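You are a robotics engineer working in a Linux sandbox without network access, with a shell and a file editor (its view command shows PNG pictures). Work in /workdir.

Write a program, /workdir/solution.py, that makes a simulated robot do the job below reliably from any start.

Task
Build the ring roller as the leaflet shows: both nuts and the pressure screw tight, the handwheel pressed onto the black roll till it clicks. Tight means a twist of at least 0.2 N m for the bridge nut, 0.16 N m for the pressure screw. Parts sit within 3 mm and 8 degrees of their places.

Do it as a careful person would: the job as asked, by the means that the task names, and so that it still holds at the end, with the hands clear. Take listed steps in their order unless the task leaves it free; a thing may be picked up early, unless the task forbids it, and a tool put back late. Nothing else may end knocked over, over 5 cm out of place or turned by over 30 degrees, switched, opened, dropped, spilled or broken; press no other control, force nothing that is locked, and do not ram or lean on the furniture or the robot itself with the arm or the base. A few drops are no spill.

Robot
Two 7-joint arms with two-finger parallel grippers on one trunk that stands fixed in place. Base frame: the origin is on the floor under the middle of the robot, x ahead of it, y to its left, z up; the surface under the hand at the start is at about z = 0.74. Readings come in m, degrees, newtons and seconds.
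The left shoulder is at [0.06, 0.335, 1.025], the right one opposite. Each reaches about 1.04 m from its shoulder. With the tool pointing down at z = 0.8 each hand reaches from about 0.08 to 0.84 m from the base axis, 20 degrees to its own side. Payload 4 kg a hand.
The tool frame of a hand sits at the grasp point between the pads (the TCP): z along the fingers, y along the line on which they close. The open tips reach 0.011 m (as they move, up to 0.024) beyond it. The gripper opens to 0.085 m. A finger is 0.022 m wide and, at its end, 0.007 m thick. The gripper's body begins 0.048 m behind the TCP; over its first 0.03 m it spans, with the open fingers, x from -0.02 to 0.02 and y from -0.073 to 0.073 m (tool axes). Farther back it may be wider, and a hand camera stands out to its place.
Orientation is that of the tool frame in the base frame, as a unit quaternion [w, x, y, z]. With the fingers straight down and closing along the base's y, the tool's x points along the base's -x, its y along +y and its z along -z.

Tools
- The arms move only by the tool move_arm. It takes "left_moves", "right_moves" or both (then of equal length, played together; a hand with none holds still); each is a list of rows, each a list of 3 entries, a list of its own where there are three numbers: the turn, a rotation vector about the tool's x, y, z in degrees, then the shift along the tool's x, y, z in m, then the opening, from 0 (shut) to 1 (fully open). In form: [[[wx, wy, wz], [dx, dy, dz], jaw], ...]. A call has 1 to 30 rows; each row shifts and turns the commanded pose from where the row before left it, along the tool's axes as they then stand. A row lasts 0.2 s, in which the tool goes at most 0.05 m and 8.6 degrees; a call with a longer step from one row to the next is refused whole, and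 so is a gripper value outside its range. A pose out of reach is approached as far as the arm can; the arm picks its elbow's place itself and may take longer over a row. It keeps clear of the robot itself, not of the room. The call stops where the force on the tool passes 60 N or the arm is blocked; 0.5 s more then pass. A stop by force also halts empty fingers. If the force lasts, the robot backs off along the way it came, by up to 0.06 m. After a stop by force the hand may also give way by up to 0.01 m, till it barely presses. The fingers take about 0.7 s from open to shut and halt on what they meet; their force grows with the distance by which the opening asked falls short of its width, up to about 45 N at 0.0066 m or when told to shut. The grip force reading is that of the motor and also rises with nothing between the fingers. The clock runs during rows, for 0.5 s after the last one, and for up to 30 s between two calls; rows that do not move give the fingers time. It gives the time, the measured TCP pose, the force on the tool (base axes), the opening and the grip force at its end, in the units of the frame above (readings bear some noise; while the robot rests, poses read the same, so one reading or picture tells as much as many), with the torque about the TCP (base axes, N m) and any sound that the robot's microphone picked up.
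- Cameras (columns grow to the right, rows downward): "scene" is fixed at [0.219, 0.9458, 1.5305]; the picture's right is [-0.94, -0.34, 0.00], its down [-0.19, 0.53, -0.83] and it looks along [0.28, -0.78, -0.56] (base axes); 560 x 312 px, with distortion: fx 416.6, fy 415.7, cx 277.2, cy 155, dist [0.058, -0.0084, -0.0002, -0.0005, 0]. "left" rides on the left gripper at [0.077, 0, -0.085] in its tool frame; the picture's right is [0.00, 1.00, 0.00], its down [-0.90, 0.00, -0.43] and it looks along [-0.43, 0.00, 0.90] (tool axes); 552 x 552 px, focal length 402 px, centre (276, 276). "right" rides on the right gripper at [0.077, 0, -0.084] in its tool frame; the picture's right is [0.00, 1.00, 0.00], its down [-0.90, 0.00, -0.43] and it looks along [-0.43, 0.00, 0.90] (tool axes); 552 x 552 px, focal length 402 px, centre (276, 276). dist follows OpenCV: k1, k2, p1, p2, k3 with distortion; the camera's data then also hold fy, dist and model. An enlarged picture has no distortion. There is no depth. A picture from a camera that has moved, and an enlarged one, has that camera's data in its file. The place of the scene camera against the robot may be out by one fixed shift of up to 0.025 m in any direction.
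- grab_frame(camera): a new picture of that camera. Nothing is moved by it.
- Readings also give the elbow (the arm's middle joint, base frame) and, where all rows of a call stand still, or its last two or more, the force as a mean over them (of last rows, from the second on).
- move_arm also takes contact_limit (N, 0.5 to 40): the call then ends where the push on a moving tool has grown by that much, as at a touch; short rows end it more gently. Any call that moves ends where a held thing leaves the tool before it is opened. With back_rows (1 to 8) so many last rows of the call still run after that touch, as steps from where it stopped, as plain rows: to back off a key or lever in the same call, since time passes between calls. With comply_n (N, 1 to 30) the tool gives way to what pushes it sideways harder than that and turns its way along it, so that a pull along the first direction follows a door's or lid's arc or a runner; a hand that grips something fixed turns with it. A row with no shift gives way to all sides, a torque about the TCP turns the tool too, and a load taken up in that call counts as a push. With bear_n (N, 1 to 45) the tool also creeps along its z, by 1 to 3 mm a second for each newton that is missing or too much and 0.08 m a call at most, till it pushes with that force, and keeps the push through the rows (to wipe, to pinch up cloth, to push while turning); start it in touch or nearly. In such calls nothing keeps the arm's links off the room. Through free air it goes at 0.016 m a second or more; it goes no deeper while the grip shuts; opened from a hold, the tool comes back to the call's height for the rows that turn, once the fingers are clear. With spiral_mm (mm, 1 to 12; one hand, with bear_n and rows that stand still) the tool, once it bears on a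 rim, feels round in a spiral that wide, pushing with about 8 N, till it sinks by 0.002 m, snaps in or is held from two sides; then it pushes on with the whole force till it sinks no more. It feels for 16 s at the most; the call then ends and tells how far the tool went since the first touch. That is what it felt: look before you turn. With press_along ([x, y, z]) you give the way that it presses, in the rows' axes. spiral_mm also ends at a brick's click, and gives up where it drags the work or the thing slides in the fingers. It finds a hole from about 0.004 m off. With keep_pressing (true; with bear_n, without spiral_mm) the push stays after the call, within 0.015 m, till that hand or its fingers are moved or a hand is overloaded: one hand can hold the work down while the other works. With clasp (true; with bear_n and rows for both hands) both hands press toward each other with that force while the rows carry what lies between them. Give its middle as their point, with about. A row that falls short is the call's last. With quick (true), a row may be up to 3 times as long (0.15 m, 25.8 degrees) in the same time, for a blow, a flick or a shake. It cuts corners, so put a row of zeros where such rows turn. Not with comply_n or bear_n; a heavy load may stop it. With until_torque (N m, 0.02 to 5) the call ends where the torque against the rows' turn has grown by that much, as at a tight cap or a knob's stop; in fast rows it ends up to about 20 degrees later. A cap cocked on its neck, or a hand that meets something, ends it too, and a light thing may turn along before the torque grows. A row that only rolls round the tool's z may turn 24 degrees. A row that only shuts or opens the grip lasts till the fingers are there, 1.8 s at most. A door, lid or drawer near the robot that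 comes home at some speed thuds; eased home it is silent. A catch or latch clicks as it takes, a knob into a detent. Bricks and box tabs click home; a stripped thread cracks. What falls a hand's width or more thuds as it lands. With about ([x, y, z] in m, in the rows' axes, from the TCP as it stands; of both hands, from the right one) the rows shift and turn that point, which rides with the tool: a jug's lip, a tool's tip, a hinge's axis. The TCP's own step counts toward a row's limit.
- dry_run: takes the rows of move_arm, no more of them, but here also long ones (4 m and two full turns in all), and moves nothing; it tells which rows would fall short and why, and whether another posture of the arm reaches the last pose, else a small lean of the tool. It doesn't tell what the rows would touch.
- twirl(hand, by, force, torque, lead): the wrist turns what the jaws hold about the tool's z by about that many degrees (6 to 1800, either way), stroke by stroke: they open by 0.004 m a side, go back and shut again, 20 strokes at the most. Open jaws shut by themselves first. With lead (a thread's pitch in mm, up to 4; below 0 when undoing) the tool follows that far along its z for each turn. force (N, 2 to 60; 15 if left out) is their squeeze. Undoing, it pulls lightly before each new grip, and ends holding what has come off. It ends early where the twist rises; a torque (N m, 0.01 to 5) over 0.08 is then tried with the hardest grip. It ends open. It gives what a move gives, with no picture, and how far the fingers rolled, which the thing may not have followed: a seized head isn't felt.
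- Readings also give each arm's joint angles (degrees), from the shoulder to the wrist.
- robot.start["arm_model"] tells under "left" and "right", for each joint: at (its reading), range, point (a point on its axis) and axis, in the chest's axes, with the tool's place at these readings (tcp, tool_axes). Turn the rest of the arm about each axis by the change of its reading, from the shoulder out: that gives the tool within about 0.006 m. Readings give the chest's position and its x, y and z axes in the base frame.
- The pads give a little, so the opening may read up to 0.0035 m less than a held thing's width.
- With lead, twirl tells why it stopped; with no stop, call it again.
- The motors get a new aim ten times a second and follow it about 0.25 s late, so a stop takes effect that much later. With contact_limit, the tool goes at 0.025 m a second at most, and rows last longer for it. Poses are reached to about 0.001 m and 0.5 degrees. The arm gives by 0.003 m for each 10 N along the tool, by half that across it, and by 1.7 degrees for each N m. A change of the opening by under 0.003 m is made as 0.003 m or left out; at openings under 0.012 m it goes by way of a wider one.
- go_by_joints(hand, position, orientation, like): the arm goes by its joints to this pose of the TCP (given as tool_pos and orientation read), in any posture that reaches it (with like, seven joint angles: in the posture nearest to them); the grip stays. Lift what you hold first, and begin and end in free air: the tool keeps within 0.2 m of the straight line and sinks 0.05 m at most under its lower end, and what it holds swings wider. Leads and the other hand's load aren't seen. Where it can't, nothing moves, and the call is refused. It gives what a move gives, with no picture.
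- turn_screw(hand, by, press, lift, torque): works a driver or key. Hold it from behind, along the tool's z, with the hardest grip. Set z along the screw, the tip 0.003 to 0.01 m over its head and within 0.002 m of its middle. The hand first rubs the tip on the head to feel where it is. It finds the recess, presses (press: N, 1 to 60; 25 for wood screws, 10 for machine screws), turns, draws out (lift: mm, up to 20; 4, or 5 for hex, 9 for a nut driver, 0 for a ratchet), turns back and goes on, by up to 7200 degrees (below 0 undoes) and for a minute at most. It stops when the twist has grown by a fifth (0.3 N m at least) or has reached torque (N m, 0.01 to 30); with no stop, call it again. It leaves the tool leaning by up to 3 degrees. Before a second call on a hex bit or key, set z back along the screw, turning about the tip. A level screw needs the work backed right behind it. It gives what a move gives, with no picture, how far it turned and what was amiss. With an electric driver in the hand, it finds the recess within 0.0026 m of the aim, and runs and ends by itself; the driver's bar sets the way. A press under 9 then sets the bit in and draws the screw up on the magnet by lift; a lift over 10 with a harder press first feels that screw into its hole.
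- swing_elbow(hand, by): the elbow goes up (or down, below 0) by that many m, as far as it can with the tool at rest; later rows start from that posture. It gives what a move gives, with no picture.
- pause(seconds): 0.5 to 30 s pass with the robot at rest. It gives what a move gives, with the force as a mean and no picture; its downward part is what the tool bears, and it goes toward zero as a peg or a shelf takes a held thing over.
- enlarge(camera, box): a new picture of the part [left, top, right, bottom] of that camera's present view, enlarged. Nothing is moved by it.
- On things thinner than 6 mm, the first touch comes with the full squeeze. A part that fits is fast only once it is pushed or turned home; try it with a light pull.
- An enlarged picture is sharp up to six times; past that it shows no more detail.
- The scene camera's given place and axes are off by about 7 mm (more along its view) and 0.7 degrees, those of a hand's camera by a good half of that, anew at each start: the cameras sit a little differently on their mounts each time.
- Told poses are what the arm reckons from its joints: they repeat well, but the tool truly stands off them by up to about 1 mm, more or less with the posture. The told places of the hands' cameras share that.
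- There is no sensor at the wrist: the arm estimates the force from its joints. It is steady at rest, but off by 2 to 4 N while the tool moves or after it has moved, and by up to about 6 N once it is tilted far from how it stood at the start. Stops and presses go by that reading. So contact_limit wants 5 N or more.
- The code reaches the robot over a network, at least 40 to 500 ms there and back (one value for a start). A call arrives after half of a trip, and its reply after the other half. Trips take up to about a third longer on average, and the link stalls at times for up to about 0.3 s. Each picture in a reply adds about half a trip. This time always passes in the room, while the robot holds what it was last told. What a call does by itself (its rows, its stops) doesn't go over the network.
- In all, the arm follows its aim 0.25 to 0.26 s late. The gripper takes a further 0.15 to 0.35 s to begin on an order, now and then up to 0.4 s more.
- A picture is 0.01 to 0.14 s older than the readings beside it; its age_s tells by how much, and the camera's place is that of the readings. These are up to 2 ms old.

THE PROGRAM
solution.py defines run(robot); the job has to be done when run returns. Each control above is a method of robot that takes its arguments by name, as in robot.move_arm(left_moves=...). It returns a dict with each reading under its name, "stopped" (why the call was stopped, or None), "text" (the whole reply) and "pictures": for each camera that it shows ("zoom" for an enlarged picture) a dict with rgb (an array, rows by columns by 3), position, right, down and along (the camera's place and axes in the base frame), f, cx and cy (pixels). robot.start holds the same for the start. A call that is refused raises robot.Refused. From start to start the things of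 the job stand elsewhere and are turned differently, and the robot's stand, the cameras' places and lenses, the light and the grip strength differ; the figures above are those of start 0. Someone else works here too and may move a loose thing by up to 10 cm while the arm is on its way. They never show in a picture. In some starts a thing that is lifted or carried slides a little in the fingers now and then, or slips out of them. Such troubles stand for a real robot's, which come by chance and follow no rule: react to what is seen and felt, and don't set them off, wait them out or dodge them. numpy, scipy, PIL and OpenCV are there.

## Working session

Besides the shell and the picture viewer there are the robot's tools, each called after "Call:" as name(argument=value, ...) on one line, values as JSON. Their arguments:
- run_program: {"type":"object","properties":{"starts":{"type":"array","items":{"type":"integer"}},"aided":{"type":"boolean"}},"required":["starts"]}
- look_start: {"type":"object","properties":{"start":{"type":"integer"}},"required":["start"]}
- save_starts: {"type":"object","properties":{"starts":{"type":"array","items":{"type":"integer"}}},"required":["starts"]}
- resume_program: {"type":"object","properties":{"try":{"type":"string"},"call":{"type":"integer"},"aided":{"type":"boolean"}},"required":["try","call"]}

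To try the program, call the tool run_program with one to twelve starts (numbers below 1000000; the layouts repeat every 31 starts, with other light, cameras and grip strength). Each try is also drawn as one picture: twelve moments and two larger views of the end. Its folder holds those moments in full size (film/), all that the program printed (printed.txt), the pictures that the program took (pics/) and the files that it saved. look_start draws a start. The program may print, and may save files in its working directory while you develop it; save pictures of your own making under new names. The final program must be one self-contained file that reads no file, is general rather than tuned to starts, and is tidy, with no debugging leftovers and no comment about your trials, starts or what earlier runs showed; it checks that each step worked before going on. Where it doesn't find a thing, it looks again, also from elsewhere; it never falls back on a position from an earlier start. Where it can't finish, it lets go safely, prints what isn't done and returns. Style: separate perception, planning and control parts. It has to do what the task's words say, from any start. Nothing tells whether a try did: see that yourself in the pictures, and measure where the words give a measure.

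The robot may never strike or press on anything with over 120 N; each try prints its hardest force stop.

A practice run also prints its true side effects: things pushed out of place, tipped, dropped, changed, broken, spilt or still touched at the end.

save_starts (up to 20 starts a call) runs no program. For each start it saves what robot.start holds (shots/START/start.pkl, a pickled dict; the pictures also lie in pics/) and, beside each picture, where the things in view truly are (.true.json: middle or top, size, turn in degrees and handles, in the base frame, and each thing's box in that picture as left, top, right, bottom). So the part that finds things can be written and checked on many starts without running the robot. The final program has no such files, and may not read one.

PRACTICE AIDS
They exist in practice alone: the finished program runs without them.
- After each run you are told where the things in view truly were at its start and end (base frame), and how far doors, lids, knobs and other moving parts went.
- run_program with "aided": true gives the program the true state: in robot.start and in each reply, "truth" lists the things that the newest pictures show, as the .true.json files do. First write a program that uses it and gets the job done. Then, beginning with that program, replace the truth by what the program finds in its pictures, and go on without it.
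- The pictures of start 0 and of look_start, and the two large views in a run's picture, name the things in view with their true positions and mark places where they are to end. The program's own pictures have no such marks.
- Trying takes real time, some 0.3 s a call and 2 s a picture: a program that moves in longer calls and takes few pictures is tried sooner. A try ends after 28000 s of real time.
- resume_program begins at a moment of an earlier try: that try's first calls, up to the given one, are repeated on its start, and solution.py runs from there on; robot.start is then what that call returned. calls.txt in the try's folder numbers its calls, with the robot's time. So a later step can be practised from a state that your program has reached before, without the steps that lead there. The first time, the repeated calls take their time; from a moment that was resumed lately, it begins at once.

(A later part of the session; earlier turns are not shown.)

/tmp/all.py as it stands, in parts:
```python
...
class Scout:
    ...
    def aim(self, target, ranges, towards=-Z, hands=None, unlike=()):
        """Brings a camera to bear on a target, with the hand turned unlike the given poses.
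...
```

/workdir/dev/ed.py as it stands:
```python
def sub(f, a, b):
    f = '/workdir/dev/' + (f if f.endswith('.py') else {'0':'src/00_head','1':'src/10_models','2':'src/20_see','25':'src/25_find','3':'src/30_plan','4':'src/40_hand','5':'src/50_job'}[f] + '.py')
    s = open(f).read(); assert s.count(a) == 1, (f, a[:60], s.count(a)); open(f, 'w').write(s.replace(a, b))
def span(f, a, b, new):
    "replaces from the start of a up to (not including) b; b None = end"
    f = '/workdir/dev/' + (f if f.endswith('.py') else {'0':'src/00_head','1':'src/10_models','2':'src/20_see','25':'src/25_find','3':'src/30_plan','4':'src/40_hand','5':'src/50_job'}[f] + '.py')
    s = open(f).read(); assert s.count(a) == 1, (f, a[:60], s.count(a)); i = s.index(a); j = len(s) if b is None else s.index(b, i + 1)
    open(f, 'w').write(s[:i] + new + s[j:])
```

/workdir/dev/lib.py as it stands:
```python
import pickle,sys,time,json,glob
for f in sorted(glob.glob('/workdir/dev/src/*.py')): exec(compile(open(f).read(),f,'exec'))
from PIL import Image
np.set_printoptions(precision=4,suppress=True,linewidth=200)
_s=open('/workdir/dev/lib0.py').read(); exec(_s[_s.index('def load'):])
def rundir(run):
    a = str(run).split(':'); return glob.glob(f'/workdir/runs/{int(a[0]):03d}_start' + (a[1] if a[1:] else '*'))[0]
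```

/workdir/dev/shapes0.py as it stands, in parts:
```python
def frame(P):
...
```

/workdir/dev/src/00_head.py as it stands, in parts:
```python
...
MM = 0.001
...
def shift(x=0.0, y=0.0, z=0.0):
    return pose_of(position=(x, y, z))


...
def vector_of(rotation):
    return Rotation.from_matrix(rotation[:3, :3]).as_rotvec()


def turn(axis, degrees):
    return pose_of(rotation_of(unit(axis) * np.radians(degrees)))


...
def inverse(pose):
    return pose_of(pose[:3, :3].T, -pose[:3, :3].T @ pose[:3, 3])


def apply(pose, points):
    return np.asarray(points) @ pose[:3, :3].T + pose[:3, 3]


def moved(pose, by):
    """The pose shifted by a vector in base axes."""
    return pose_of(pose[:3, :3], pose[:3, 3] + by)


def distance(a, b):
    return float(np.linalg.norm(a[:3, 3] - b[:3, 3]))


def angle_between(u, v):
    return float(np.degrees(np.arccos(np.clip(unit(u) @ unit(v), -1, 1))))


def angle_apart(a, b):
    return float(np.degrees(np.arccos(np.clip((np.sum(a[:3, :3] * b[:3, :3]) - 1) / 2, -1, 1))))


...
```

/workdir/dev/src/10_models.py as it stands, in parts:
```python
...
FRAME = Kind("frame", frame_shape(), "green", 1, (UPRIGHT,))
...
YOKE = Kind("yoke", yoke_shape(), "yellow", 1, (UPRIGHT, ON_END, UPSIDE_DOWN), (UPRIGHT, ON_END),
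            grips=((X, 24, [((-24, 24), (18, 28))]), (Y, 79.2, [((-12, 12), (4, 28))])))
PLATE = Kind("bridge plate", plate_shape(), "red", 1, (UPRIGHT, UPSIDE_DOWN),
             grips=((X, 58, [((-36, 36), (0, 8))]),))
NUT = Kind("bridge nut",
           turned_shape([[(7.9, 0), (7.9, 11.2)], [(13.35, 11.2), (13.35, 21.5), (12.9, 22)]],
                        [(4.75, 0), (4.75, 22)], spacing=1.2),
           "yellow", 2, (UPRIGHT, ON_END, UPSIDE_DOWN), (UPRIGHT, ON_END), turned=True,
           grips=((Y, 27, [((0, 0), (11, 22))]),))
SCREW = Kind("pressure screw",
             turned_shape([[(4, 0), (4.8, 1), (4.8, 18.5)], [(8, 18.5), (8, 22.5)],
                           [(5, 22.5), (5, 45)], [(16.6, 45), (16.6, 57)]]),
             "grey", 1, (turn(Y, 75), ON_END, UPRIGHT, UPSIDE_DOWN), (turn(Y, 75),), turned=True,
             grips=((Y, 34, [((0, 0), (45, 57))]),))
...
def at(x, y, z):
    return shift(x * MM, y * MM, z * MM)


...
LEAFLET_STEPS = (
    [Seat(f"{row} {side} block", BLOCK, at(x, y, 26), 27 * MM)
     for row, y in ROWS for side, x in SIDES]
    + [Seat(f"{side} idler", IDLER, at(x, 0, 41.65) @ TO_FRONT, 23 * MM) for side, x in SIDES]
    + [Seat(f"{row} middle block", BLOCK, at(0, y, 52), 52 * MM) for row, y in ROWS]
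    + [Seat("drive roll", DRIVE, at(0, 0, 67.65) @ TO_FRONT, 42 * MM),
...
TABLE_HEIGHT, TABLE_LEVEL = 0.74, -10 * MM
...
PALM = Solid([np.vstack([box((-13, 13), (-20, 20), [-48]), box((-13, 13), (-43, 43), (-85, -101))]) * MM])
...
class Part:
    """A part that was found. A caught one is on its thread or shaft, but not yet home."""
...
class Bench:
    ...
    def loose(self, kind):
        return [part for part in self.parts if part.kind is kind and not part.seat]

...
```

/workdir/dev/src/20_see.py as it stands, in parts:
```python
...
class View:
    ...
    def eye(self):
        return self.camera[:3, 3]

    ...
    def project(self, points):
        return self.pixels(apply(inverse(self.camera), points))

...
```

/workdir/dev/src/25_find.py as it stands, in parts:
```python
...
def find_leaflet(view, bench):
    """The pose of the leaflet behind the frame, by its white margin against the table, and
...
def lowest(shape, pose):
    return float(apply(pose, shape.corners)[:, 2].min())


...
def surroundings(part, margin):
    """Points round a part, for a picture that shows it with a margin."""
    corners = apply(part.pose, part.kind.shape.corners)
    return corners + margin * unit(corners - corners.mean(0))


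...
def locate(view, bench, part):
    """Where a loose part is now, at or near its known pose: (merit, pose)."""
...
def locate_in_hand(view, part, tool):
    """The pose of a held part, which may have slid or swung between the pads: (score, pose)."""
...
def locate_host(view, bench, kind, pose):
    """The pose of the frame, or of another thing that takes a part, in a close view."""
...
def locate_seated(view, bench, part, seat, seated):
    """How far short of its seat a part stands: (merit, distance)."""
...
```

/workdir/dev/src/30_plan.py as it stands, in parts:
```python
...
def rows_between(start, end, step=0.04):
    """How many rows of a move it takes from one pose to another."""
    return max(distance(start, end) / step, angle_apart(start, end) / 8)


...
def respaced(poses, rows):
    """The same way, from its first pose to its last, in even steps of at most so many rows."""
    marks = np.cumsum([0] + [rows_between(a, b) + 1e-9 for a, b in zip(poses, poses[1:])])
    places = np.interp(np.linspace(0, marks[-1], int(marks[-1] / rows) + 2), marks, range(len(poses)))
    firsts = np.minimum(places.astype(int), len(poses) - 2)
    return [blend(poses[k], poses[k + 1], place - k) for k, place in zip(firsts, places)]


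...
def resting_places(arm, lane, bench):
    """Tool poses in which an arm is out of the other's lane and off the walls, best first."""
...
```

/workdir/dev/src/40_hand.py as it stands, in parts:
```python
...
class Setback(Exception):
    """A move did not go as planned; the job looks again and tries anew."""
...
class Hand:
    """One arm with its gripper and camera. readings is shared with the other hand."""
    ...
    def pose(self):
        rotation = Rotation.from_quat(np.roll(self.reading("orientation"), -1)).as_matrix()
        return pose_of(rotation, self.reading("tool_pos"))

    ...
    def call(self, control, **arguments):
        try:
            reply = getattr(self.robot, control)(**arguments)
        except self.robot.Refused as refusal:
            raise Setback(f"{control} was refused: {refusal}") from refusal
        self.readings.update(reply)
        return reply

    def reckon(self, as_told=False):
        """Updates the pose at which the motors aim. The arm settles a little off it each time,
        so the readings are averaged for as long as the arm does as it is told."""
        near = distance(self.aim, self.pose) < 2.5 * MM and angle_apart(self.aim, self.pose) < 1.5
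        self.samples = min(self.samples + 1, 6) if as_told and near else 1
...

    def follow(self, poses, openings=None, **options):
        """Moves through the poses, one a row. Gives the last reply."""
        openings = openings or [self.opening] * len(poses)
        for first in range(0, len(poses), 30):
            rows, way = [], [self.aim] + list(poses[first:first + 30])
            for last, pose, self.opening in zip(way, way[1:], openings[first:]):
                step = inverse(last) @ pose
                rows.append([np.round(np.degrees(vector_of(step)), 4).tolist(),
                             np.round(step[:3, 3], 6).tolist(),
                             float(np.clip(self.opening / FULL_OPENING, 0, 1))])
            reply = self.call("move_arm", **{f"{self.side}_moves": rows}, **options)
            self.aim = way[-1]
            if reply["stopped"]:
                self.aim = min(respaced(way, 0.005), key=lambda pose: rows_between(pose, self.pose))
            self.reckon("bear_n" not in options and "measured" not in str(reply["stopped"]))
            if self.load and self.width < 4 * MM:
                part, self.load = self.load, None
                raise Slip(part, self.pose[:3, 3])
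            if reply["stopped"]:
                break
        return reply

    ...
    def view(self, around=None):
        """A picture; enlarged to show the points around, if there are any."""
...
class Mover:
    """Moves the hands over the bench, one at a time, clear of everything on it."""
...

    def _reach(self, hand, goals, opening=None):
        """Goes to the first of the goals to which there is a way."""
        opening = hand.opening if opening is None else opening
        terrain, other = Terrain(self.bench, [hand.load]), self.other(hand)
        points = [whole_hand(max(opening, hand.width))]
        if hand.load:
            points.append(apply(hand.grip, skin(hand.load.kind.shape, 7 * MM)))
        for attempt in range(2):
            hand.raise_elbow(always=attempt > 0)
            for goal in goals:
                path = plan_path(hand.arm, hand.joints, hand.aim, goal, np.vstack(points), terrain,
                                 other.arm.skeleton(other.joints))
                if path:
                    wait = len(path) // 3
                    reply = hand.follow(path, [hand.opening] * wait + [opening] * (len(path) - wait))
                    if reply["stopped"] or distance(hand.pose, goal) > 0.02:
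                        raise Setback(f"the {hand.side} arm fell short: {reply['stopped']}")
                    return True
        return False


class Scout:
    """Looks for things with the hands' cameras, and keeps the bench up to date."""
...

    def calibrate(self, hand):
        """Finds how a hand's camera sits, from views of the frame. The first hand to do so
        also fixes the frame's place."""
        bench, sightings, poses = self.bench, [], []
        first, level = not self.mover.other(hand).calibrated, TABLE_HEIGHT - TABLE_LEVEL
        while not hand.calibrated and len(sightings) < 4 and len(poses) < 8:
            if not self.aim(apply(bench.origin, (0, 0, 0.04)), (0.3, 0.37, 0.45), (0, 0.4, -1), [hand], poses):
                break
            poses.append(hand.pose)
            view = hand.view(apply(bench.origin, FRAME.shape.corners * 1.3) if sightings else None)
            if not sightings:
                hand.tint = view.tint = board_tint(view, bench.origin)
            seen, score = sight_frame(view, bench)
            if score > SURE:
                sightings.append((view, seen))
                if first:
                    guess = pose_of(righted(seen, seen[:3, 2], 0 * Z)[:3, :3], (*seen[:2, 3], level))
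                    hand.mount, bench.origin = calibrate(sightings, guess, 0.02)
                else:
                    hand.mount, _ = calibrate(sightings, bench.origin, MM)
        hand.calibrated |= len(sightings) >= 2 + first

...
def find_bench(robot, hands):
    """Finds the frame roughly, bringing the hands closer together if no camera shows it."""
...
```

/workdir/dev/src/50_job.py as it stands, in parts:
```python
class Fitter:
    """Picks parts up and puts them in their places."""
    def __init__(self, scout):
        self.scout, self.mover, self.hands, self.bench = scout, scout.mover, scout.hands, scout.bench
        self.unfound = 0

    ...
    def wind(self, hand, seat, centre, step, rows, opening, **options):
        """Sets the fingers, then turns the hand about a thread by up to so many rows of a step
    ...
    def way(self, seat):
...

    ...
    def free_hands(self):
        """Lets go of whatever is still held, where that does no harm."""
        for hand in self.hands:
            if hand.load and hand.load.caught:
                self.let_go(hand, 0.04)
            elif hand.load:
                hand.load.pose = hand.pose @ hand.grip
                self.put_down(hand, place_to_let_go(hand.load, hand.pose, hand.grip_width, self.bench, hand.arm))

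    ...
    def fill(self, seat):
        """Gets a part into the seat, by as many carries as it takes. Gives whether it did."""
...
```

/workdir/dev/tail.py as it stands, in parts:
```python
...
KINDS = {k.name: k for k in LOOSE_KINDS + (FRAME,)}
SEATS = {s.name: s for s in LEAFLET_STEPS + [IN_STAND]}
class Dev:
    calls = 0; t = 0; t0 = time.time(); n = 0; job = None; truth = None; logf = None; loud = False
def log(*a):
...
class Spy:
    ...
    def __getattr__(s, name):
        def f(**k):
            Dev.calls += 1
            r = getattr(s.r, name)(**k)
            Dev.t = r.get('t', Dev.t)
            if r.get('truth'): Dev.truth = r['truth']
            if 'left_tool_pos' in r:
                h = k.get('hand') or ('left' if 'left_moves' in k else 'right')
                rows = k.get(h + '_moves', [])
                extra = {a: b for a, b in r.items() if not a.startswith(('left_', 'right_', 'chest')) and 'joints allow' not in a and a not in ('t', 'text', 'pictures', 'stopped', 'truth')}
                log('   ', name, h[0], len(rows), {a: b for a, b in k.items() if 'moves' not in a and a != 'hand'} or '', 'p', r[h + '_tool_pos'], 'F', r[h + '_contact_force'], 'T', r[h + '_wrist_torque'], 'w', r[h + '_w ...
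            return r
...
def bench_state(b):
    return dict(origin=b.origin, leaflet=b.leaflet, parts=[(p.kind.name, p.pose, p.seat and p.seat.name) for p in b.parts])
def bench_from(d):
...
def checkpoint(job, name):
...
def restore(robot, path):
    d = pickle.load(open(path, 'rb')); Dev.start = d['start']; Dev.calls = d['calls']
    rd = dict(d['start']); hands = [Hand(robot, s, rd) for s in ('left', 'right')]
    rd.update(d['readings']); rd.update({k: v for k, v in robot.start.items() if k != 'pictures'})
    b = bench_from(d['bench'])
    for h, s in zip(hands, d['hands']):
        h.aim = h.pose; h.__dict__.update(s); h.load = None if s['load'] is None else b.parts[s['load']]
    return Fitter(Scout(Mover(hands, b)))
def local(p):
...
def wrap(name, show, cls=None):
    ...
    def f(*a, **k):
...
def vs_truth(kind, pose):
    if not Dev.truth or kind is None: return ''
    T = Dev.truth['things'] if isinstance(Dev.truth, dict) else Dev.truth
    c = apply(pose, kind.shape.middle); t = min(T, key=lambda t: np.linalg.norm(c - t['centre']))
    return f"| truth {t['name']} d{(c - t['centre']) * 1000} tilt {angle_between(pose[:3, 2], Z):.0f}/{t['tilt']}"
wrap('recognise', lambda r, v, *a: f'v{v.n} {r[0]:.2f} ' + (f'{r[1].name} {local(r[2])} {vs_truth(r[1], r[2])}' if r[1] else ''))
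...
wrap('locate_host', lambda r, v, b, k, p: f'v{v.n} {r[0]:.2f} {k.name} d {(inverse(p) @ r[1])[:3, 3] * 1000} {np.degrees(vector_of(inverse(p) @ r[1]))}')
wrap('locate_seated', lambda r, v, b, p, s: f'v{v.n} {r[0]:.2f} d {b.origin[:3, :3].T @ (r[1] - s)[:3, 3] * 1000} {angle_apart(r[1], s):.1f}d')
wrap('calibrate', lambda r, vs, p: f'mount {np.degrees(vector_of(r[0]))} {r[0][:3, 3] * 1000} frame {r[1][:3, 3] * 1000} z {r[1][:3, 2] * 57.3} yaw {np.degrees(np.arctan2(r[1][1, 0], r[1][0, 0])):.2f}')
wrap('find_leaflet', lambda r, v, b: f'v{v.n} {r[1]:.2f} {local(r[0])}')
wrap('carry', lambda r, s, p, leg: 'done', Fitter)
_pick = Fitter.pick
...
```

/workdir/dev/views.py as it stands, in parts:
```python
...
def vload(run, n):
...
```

```bash
cd /workdir && python3 - <<'E'
exec(open('dev/ed.py').read())
sub('4','''                self.aim = min(respaced(way, 0.005), key=lambda pose: rows_between(pose, self.pose))
''','''                near = int(np.argmin([rows_between(pose, self.pose) for pose in way]))
                self.aim = min(respaced(way[max(near - 1, 0):near + 2], 0.005),
                               key=lambda pose: rows_between(pose, self.pose))
''')
sub('4','''    def _reach(self, hand, goals, opening=None):''','''    def park(self, hand):
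        """Takes a hand well away from the frame."""
        self._reach(hand, resting_places(hand.arm, self.bench.origin[None, :3, 3], self.bench))

    def _reach(self, hand, goals, opening=None):''')
sub('4','''    def calibrate(self, hand):''','''    def get_ready(self):
        """Calibrates the cameras and finds the leaflet. Gives the hands that can be used."""
        nearest_first = sorted(self.hands, key=lambda hand: np.linalg.norm(hand.arm.shoulder - self.lead))
        for hand in nearest_first * 2:
            self.calibrate(hand)
        self.find_leaflet()
        return [hand for hand in self.hands if hand.calibrated]

    def calibrate(self, hand):''')
sub('5','''        self.scout, self.mover, self.hands, self.bench = scout, scout.mover, scout.hands, scout.bench
        self.unfound = 0''','''        self.scout, self.mover, self.bench = scout, scout.mover, scout.bench
        self.hands, self.unfound = scout.get_ready(), 0
        if not self.hands:
            raise Setback("neither camera gets a good look at the frame")''')
sub('5','''        for hand in self.hands:
            self.scout.calibrate(hand)
''','')
open('dev/src/50_job.py','a').write('''
    def finish(self):
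        """Leaves the hands empty and clear of the bench."""
        for hand in self.mover.hands * 3:
            try:
                self.free_hands()
                if distance(hand.pose, self.bench.origin) < 0.35 or lowest(PALM, hand.pose) < TABLE_HEIGHT + 0.3:
                    self.mover.park(hand)
            except Setback as setback:
                print(f"clearing the hands: {setback}")


def run(robot):
    readings = dict(robot.start)
    hands = [Hand(robot, side, readings) for side in ("left", "right")]
    undone = list(LEAFLET_STEPS)
    try:
        fitter = Fitter(Scout(Mover(hands, find_bench(robot, hands))))
    except Setback as setback:
        print(f"Nothing is done: {setback}.")
        return
    while undone and fitter.fill(undone[0]):
        undone.pop(0)
    fitter.finish()
    print(f"Not done: {', '.join(seat.name for seat in undone)}." if undone else "The ring roller is built.")
''')
sub('tail.py','''            Dev.calls += 1
''','''            Dev.calls += 1
            if Dev.t > Dev.cap: raise RuntimeError('time cap')
''')
sub('tail.py',"loud = False","loud = False; cap = 1800")
sub('tail.py',"tilt {angle_between(pose[:3, 2], Z):.0f}/{t['tilt']}\"","tilt {angle_between(pose[:3, 2], Z):.0f}/{t.get('tilt')}\"")
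sub('tail.py',"if not Dev.truth or kind is None: return ''\n    T = Dev.truth['things'] if isinstance(Dev.truth, dict) else Dev.truth","if not Dev.truth or kind is None: return ''\n    T = [t for t in (Dev.truth['things'] if isinstance(Dev.truth, dict) else Dev.truth) if 'centre' in t]\n    if not T: return ''")
sub('tail.py',"p.seat and p.seat.name) for p in b.parts]","p.seat and p.seat.name) for p in b.parts], caught=[p.caught for p in b.parts]")
span('tail.py',"wrap('locate_seated'","wrap('find_leaflet'",'''wrap('locate_seated', lambda r, v, b, p, *a: f'v{v.n} {p.kind.name} {r[0]:.2f} short {r[1] * 1000:.1f}')
wrap('sight_frame', lambda r, v, b: f'v{v.n} {r[1]:.2f} {(r[0] - b.origin)[:3, 3] * 1000}')
wrap('calibrate', lambda r, vs, p, l: f'{len(vs)} mount {np.degrees(vector_of(r[0]))} {r[0][:3, 3] * 1000} frame {r[1][:3, 3] * 1000} yaw {np.degrees(np.arctan2(r[1][1, 0], r[1][0, 0])):.2f}')
''')
span('tail.py',"wrap('carry'",None,'''wrap('wind', lambda r, s, h, seat, c, step, *a, **k: f'step {step} angle {r[0]:.0f} stopped {r[1]} tool {local(h.pose)}', Fitter)
_take = Fitter.take
def take(s, hand, part, leg):
    log('LEG', part.kind.name, hand.side, f'cost {leg.cost:.1f} w {leg.width * 1000:.0f} from', local(part.pose), 'to', leg.goal.seat.name if leg.goal.seat else local(leg.goal.pose), f'tilts {angle_between(leg.tool[:3, 2], -Z):.0f} {angle_between(leg.end[:3, 2], -Z):.0f}')
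    return _take(s, hand, part, leg)
Fitter.take = take
wrap('fill', lambda r, s, seat: (checkpoint(s, seat.name), f'{seat.name} {r}')[1], Fitter)
wrap('insert', lambda r, s, h, seat, t: f'short {(r @ inverse(h.grip) - h.pose)[:3, 3] @ s.way(seat) * 1000:.1f}', Fitter)
_go = Hand.go
def go(s, goal, *a, **k):
    r = _go(s, goal, *a, **k)
    if Dev.job: log('        off', Dev.job.bench.origin[:3, :3].T @ (s.pose - goal)[:3, 3] * 1000, f'{angle_apart(s.pose, goal):.2f}d')
    return r
Hand.go = go
_init = Scout.__init__
def init(s, *a):
    _init(s, *a); Dev.job = s
Scout.__init__ = init
_print = print
def print(*a, **k):
    if 'file' not in k: log('PRINT', *a)
    if "file" in k or Dev.loud: _print(*a, **k)
_run = run
def run(robot):
    Dev.start = robot.start
    Dev.number = int(os.getcwd().split('start')[-1]) if os.getcwd().split('start')[-1].isdigit() else -1
    try:
        globals().get('before', lambda: 0)()
        _run(Spy(robot))
    except Exception:
        log('CRASH', traceback.format_exc()[-900:])
    log('END', f'real {time.time() - Dev.t0:.0f}')
''')
sub('tail.py',"    return Fitter(Scout(Mover(hands, b)))","    job = Fitter.__new__(Fitter); job.mover = Mover(hands, b); job.scout = Scout(job.mover); job.bench = b; job.hands = hands; job.unfound = 0\n    return job")
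open('dev/main_x.py','w').write('''
def said(r): return [l for l in r['text'].split('\\n') if not l.startswith(('left_', 'right_', 'chest', 't:', 'truth')) and 'allow' not in l][:5]
_home = Fitter.screw_home
def screw_home(self, hand, seat, target):
    _home(self, hand, seat, target)
    c = target[:3, 3]
    log('TIGHT', seat.name, local(hand.pose @ hand.grip))
    if seat.name != 'front nut':
        r = hand.call('twirl', hand=hand.side, by=40, force=20, torque=0.25, lead=1.25); hand.reckon(); hand.opening = hand.width
        log('TWIRL', said(r))
    elif Dev.number % 2:
        for lim in (0.5, 0.7, 1.0, 1.5):
            self.wind(hand, seat, c, -8.3, 4, hand.grip_width + 9 * MM)
            self.wind(hand, seat, c, 1.0, 20, 0.0, until_torque=lim)
            hand.view(surroundings(hand.load, .03))
Fitter.screw_home = screw_home
def press_home(self, hand, seat, target):
    part = hand.load; way = self.way(seat)
    for force in (8, 14, 20, 28, 36, 45):
        r = hand.follow([hand.aim] * 10, bear_n=force, press_along=(way @ hand.aim[:3, :3]).tolist())
        log('PRESS', force, local(hand.pose @ hand.grip), said(r))
        part.pose = hand.pose @ hand.grip
        v = hand.view(surroundings(part, 0.05)); locate_host(v, self.bench, FRAME, self.bench.origin); locate_in_hand(v, part, hand.pose)
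        if 'click' in r['text'] or (part.pose - target)[:3, 3] @ way > .004: break
Fitter.press_home = press_home
def before():
    if Dev.number != 0: del LEAFLET_STEPS[:6]
''')
E
dev/build.sh dev/main_x.py && cat > dev/t15.py <<'E'
exec(open('dev/lib.py').read()); __name__='x'; exec(open('dev/views.py').read())
for n,k in ((149,NUT),(211,SCREW),(123,PLATE),(112,YOKE),(200,SCREW),(154,NUT)):
    v=vload('15:19',n); b=v.bench; p=min(b.loose(k),key=lambda p:np.linalg.norm(v.project(p.pose[:3,3])-276))
    t=time.time(); m,po=locate(v,b,p); print(n,k.name,round(m,2),apply(po,k.shape.middle),po[:3,2],round(time.time()-t,1))
for n in (72,117,159,205):
    v=vload('15:19',n); k,g=v.d['load']; p=Part(KINDS[k],v.tool@g)
    for e in (np.eye(4),at(3,0,5),turn(Y,12)@at(0,0,-2),at(-6,0,-7)@turn(Y,-10)):
        p=Part(KINDS[k],v.tool@shift(z=.015)@e@shift(z=-.015)@g)
        t=time.time(); m,po=locate_in_hand(v,p,v.tool); print(n,k,round(m,2),(po-v.tool@g)[:3,3]*1000,round(angle_apart(po,v.tool@g),1),round(time.time()-t,1))
for n,name in ((76,'back middle block'),(99,'front middle block'),(110,'drive roll'),(121,'yoke'),(175,'back nut'),(197,'front nut')):
    v=vload('15:19',n); b=v.bench; s=SEATS[name]; p=min(b.loose(s.kind),key=lambda p:distance(p.pose,b.origin@s.place))
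    _,seen=locate_host(v,b,FRAME,b.origin); home=seen@s.place
    t=time.time(); print(name,locate_seated(v,b,p,s,home),locate_seated(v,b,p,s,moved(home,-.005*Z)),round(time.time()-t,1))
E
python3 dev/t15.py
```

```text
2223 solution.py
149 bridge nut 0.7 [0.525  0.3527 0.7617] [ 0. -0.  1.] 0.6
211 pressure screw 0.56 [ 0.3521 -0.1871  0.7878] [0. 0. 1.] 0.4
123 bridge plate 0.84 [0.3293 0.282  0.7586] [0.0002 0.0001 1.    ] 0.1
112 yoke 0.84 [0.3123 0.0864 0.7647] [-0.      0.0002  1.    ] 0.1
200 pressure screw 0.51 [ 0.5399 -0.1315  0.7618] [-0.1507 -0.9508  0.2708] 0.4
154 bridge nut 0.65 [0.5246 0.3527 0.7617] [ 0. -0.  1.] 0.5
72 bearing block 0.84 [ 0.2327  0.1378 -0.214 ] 0.4 0.7
72 bearing block 0.83 [0.2185 0.0386 0.0145] 0.4 0.6
72 bearing block 0.84 [ 0.2328  0.2239 -0.419 ] 0.4 0.6
72 bearing block 0.75 [ 0.2417  0.0908 -0.7543] 1.8 0.6
117 yoke 0.83 [-0.2521 -0.2092  0.4892] 0.6 0.5
117 yoke 0.83 [-0.0116 -0.23    0.8074] 0.7 0.4
117 yoke 0.83 [ 0.0962 -0.2533  1.0468] 0.8 0.4
117 yoke 0.83 [-0.3224 -0.2167  0.4067] 0.6 0.4
159 bridge nut 0.82 [ 0.1123  0.0531 -0.1775] 0.9 0.5
159 bridge nut 0.81 [ 0.0662  0.4844 -0.7489] 0.6 0.4
159 bridge nut 0.82 [ 0.0962  0.2539 -0.412 ] 0.9 0.4
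159 bridge nut 0.81 [ 0.1208  0.5293 -0.4501] 1.8 0.4
205 pressure screw 0.73 [ 0.16   -0.4584  0.0385] 0.4 0.5
205 pressure screw 0.75 [ 0.2376 -0.756   0.0098] 0.5 0.5
205 pressure screw 0.7 [-0.0629  0.3561  0.1378] 0.3 0.5
205 pressure screw 0.63 [ 0.167  -0.5245  0.4205] 3.3 0.5
back middle block (0.7116342903803717, 0.0013178514758574894) (0.7143833251631035, 0.005881014126840158) 1.1
front middle block (0.8528995011335025, 0.001430590923754203) (0.8553423465525007, 0.00599985097259837) 1.1
drive roll (0.5809848004905374, -8.10828913029328e-05) (0.5711253548822411, 0.004544632713809331) 1.2
yoke (0.8154870755868283, -2.01821073737538e-05) (0.791039249571803, 0.004614383126927854) 0.6
back nut (0.8371562437322357, 0.00010826849370204527) (0.8419427152950326, 0.005790573917874295) 0.3
front nut (0.81662405712322, 8.615899865971427e-05) (0.8180963966850172, 0.005772608149856361) 0.3
```

```bash
cd /workdir && ls && wc -l dev/src/*.py solution.py && cat dev/build.sh && cat dev/main_x.py && cat dev/tail.py
```

```text
dev
pics
runs
shots
solution.py
start0
   222 dev/src/00_head.py
   244 dev/src/10_models.py
   174 dev/src/20_see.py
   335 dev/src/25_find.py
   523 dev/src/30_plan.py
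   328 dev/src/40_hand.py
   261 dev/src/50_job.py
  2223 solution.py
  4310 total
#!/bin/bash
# usage: build.sh [main-file]  -> solution.py = src + dev tail + main ; no argument: final file
cd /workdir
if [ -z "$1" ]; then cat dev/src/*.py > solution.py; else cat dev/src/*.py dev/tail.py "$1" > solution.py; fi
python3 -c "compile(open('solution.py').read(),'s','exec')" && wc -l solution.py

def said(r): return [l for l in r['text'].split('\n') if not l.startswith(('left_', 'right_', 'chest', 't:', 'truth')) and 'allow' not in l][:5]
_home = Fitter.screw_home
def screw_home(self, hand, seat, target):
    _home(self, hand, seat, target)
    c = target[:3, 3]
    log('TIGHT', seat.name, local(hand.pose @ hand.grip))
    if seat.name != 'front nut':
        r = hand.call('twirl', hand=hand.side, by=40, force=20, torque=0.25, lead=1.25); hand.reckon(); hand.opening = hand.width
        log('TWIRL', said(r))
    elif Dev.number % 2:
        for lim in (0.5, 0.7, 1.0, 1.5):
            self.wind(hand, seat, c, -8.3, 4, hand.grip_width + 9 * MM)
            self.wind(hand, seat, c, 1.0, 20, 0.0, until_torque=lim)
            hand.view(surroundings(hand.load, .03))
Fitter.screw_home = screw_home
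def press_home(self, hand, seat, target):
    part = hand.load; way = self.way(seat)
    for force in (8, 14, 20, 28, 36, 45):
        r = hand.follow([hand.aim] * 10, bear_n=force, press_along=(way @ hand.aim[:3, :3]).tolist())
        log('PRESS', force, local(hand.pose @ hand.grip), said(r))
        part.pose = hand.pose @ hand.grip
        v = hand.view(surroundings(part, 0.05)); locate_host(v, self.bench, FRAME, self.bench.origin); locate_in_hand(v, part, hand.pose)
        if 'click' in r['text'] or (part.pose - target)[:3, 3] @ way > .004: break
Fitter.press_home = press_home
def before():
    if Dev.number != 0: del LEAFLET_STEPS[:6]


# ---------------------------------------------------------------- dev harness (not in the final file)
import pickle, time, traceback, os
np.set_printoptions(precision=2, suppress=True, linewidth=200)
KINDS = {k.name: k for k in LOOSE_KINDS + (FRAME,)}
SEATS = {s.name: s for s in LEAFLET_STEPS + [IN_STAND]}
class Dev:
    calls = 0; t = 0; t0 = time.time(); n = 0; job = None; truth = None; logf = None; loud = False; cap = 1800
def log(*a):
    if Dev.logf is None: Dev.logf = open('log.txt', 'a')
    print(f'[{Dev.calls} {Dev.t:.0f}s]', *a, file=Dev.logf, flush=True)
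class Spy:
    def __init__(s, robot): s.r = robot; s.start = robot.start; s.Refused = robot.Refused
    def __getattr__(s, name):
        def f(**k):
            Dev.calls += 1
            if Dev.t > Dev.cap: raise RuntimeError('time cap')
            r = getattr(s.r, name)(**k)
            Dev.t = r.get('t', Dev.t)
            if r.get('truth'): Dev.truth = r['truth']
            if 'left_tool_pos' in r:
                h = k.get('hand') or ('left' if 'left_moves' in k else 'right')
                rows = k.get(h + '_moves', [])
                extra = {a: b for a, b in r.items() if not a.startswith(('left_', 'right_', 'chest')) and 'joints allow' not in a and a not in ('t', 'text', 'pictures', 'stopped', 'truth')}
                log('   ', name, h[0], len(rows), {a: b for a, b in k.items() if 'moves' not in a and a != 'hand'} or '', 'p', r[h + '_tool_pos'], 'F', r[h + '_contact_force'], 'T', r[h + '_wrist_torque'], 'w', r[h + '_width'], 'q', np.round(r[h + '_joint angles']).astype(int), r['stopped'] or '', extra or '')
            return r
        return f
def bench_state(b):
    return dict(origin=b.origin, leaflet=b.leaflet, parts=[(p.kind.name, p.pose, p.seat and p.seat.name) for p in b.parts], caught=[p.caught for p in b.parts])
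def bench_from(d):
    b = Bench(d['origin']); b.leaflet = d['leaflet']; b.parts = [Part(KINDS[k], p, s and SEATS[s]) for k, p, s in d['parts']]; return b
def checkpoint(job, name):
    hs = [dict(aim=h.aim, samples=h.samples, camera=h.camera, mount=h.mount, tint=h.tint, calibrated=h.calibrated, opening=h.opening, grip=h.grip, grip_width=h.grip_width,
               load=job.bench.parts.index(h.load) if h.load in job.bench.parts else None) for h in job.hands]
    pickle.dump(dict(start=Dev.start, bench=bench_state(job.bench), hands=hs, calls=Dev.calls, readings={k: v for k, v in job.hands[0].readings.items() if k != 'pictures'}), open(f'ck_{name.replace(" ", "_")}.pkl', 'wb'))
    log('CHECKPOINT', name, 'calls', Dev.calls, f'real {time.time() - Dev.t0:.0f}')
def restore(robot, path):
    d = pickle.load(open(path, 'rb')); Dev.start = d['start']; Dev.calls = d['calls']
    rd = dict(d['start']); hands = [Hand(robot, s, rd) for s in ('left', 'right')]
    rd.update(d['readings']); rd.update({k: v for k, v in robot.start.items() if k != 'pictures'})
    b = bench_from(d['bench'])
    for h, s in zip(hands, d['hands']):
        h.aim = h.pose; h.__dict__.update(s); h.load = None if s['load'] is None else b.parts[s['load']]
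    job = Fitter.__new__(Fitter); job.mover = Mover(hands, b); job.scout = Scout(job.mover); job.bench = b; job.hands = hands; job.unfound = 0
    return job
def local(p):
    L = inverse(Dev.job.bench.origin) @ p
    return f'{L[:3, 3] * 1000} z{L[:3, 2]} x{L[:3, 0]}'
def wrap(name, show, cls=None):
    old = getattr(cls, name) if cls else globals()[name]
    def f(*a, **k):
        t = time.time(); r = old(*a, **k)
        m = show(r, *a, **k)
        if m: log(name, m, f'({time.time() - t:.1f}s)')
        return r
    setattr(cls, name, f) if cls else globals().__setitem__(name, f)
def keep_view(v, hand, *a):
    Dev.n = Dev.calls; v.n = Dev.n
    ok, jpg = cv2.imencode('.png', v.rgb)
    pickle.dump(dict(png=jpg, f=v.f, centre=v.centre, told=v.told, camera=v.camera, tint=v.tint, tool=hand.pose, width=hand.width, side=hand.side,
                     bench=Dev.job and bench_state(Dev.job.bench), truth=Dev.truth, load=hand.load and (hand.load.kind.name, hand.grip)), open(f'v{Dev.n:04d}.pkl', 'wb'))
wrap('view', keep_view, Hand)
def vs_truth(kind, pose):
    if not Dev.truth or kind is None: return ''
    T = [t for t in (Dev.truth['things'] if isinstance(Dev.truth, dict) else Dev.truth) if 'centre' in t]
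    if not T: return ''
    c = apply(pose, kind.shape.middle); t = min(T, key=lambda t: np.linalg.norm(c - t['centre']))
    return f"| truth {t['name']} d{(c - t['centre']) * 1000} tilt {angle_between(pose[:3, 2], Z):.0f}/{t.get('tilt')}"
wrap('recognise', lambda r, v, *a: f'v{v.n} {r[0]:.2f} ' + (f'{r[1].name} {local(r[2])} {vs_truth(r[1], r[2])}' if r[1] else ''))
wrap('locate', lambda r, v, b, p: f'v{v.n} {r[0]:.2f} {p.kind.name} moved {(r[1] - p.pose)[:3, 3] * 1000} {angle_apart(r[1], p.pose):.1f}d {vs_truth(p.kind, r[1])}')
wrap('locate_in_hand', lambda r, v, p, T: f'v{v.n} {r[0]:.2f} tool-d {T[:3, :3].T @ (apply(r[1], p.kind.shape.middle) - apply(p.pose, p.kind.shape.middle)) * 1000} {np.degrees(T[:3, :3].T @ vector_of(r[1] @ inverse(p.pose)))}')
wrap('locate_host', lambda r, v, b, k, p: f'v{v.n} {r[0]:.2f} {k.name} d {(inverse(p) @ r[1])[:3, 3] * 1000} {np.degrees(vector_of(inverse(p) @ r[1]))}')
wrap('locate_seated', lambda r, v, b, p, *a: f'v{v.n} {p.kind.name} {r[0]:.2f} short {r[1] * 1000:.1f}')
wrap('sight_frame', lambda r, v, b: f'v{v.n} {r[1]:.2f} {(r[0] - b.origin)[:3, 3] * 1000}')
wrap('calibrate', lambda r, vs, p, l: f'{len(vs)} mount {np.degrees(vector_of(r[0]))} {r[0][:3, 3] * 1000} frame {r[1][:3, 3] * 1000} yaw {np.degrees(np.arctan2(r[1][1, 0], r[1][0, 0])):.2f}')
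wrap('find_leaflet', lambda r, v, b: f'v{v.n} {r[1]:.2f} {local(r[0])}')
wrap('wind', lambda r, s, h, seat, c, step, *a, **k: f'step {step} angle {r[0]:.0f} stopped {r[1]} tool {local(h.pose)}', Fitter)
_take = Fitter.take
def take(s, hand, part, leg):
    log('LEG', part.kind.name, hand.side, f'cost {leg.cost:.1f} w {leg.width * 1000:.0f} from', local(part.pose), 'to', leg.goal.seat.name if leg.goal.seat else local(leg.goal.pose), f'tilts {angle_between(leg.tool[:3, 2], -Z):.0f} {angle_between(leg.end[:3, 2], -Z):.0f}')
    return _take(s, hand, part, leg)
Fitter.take = take
wrap('fill', lambda r, s, seat: (checkpoint(s, seat.name), f'{seat.name} {r}')[1], Fitter)
wrap('insert', lambda r, s, h, seat, t: f'short {(r @ inverse(h.grip) - h.pose)[:3, 3] @ s.way(seat) * 1000:.1f}', Fitter)
_go = Hand.go
def go(s, goal, *a, **k):
    r = _go(s, goal, *a, **k)
    if Dev.job: log('        off', Dev.job.bench.origin[:3, :3].T @ (s.pose - goal)[:3, 3] * 1000, f'{angle_apart(s.pose, goal):.2f}d')
    return r
Hand.go = go
_init = Scout.__init__
def init(s, *a):
    _init(s, *a); Dev.job = s
Scout.__init__ = init
_print = print
def print(*a, **k):
    if 'file' not in k: log('PRINT', *a)
    if "file" in k or Dev.loud: _print(*a, **k)
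_run = run
def run(robot):
    Dev.start = robot.start
    Dev.number = int(os.getcwd().split('start')[-1]) if os.getcwd().split('start')[-1].isdigit() else -1
    try:
        globals().get('before', lambda: 0)()
        _run(Spy(robot))
    except Exception:
        log('CRASH', traceback.format_exc()[-900:])
    log('END', f'real {time.time() - Dev.t0:.0f}')
```

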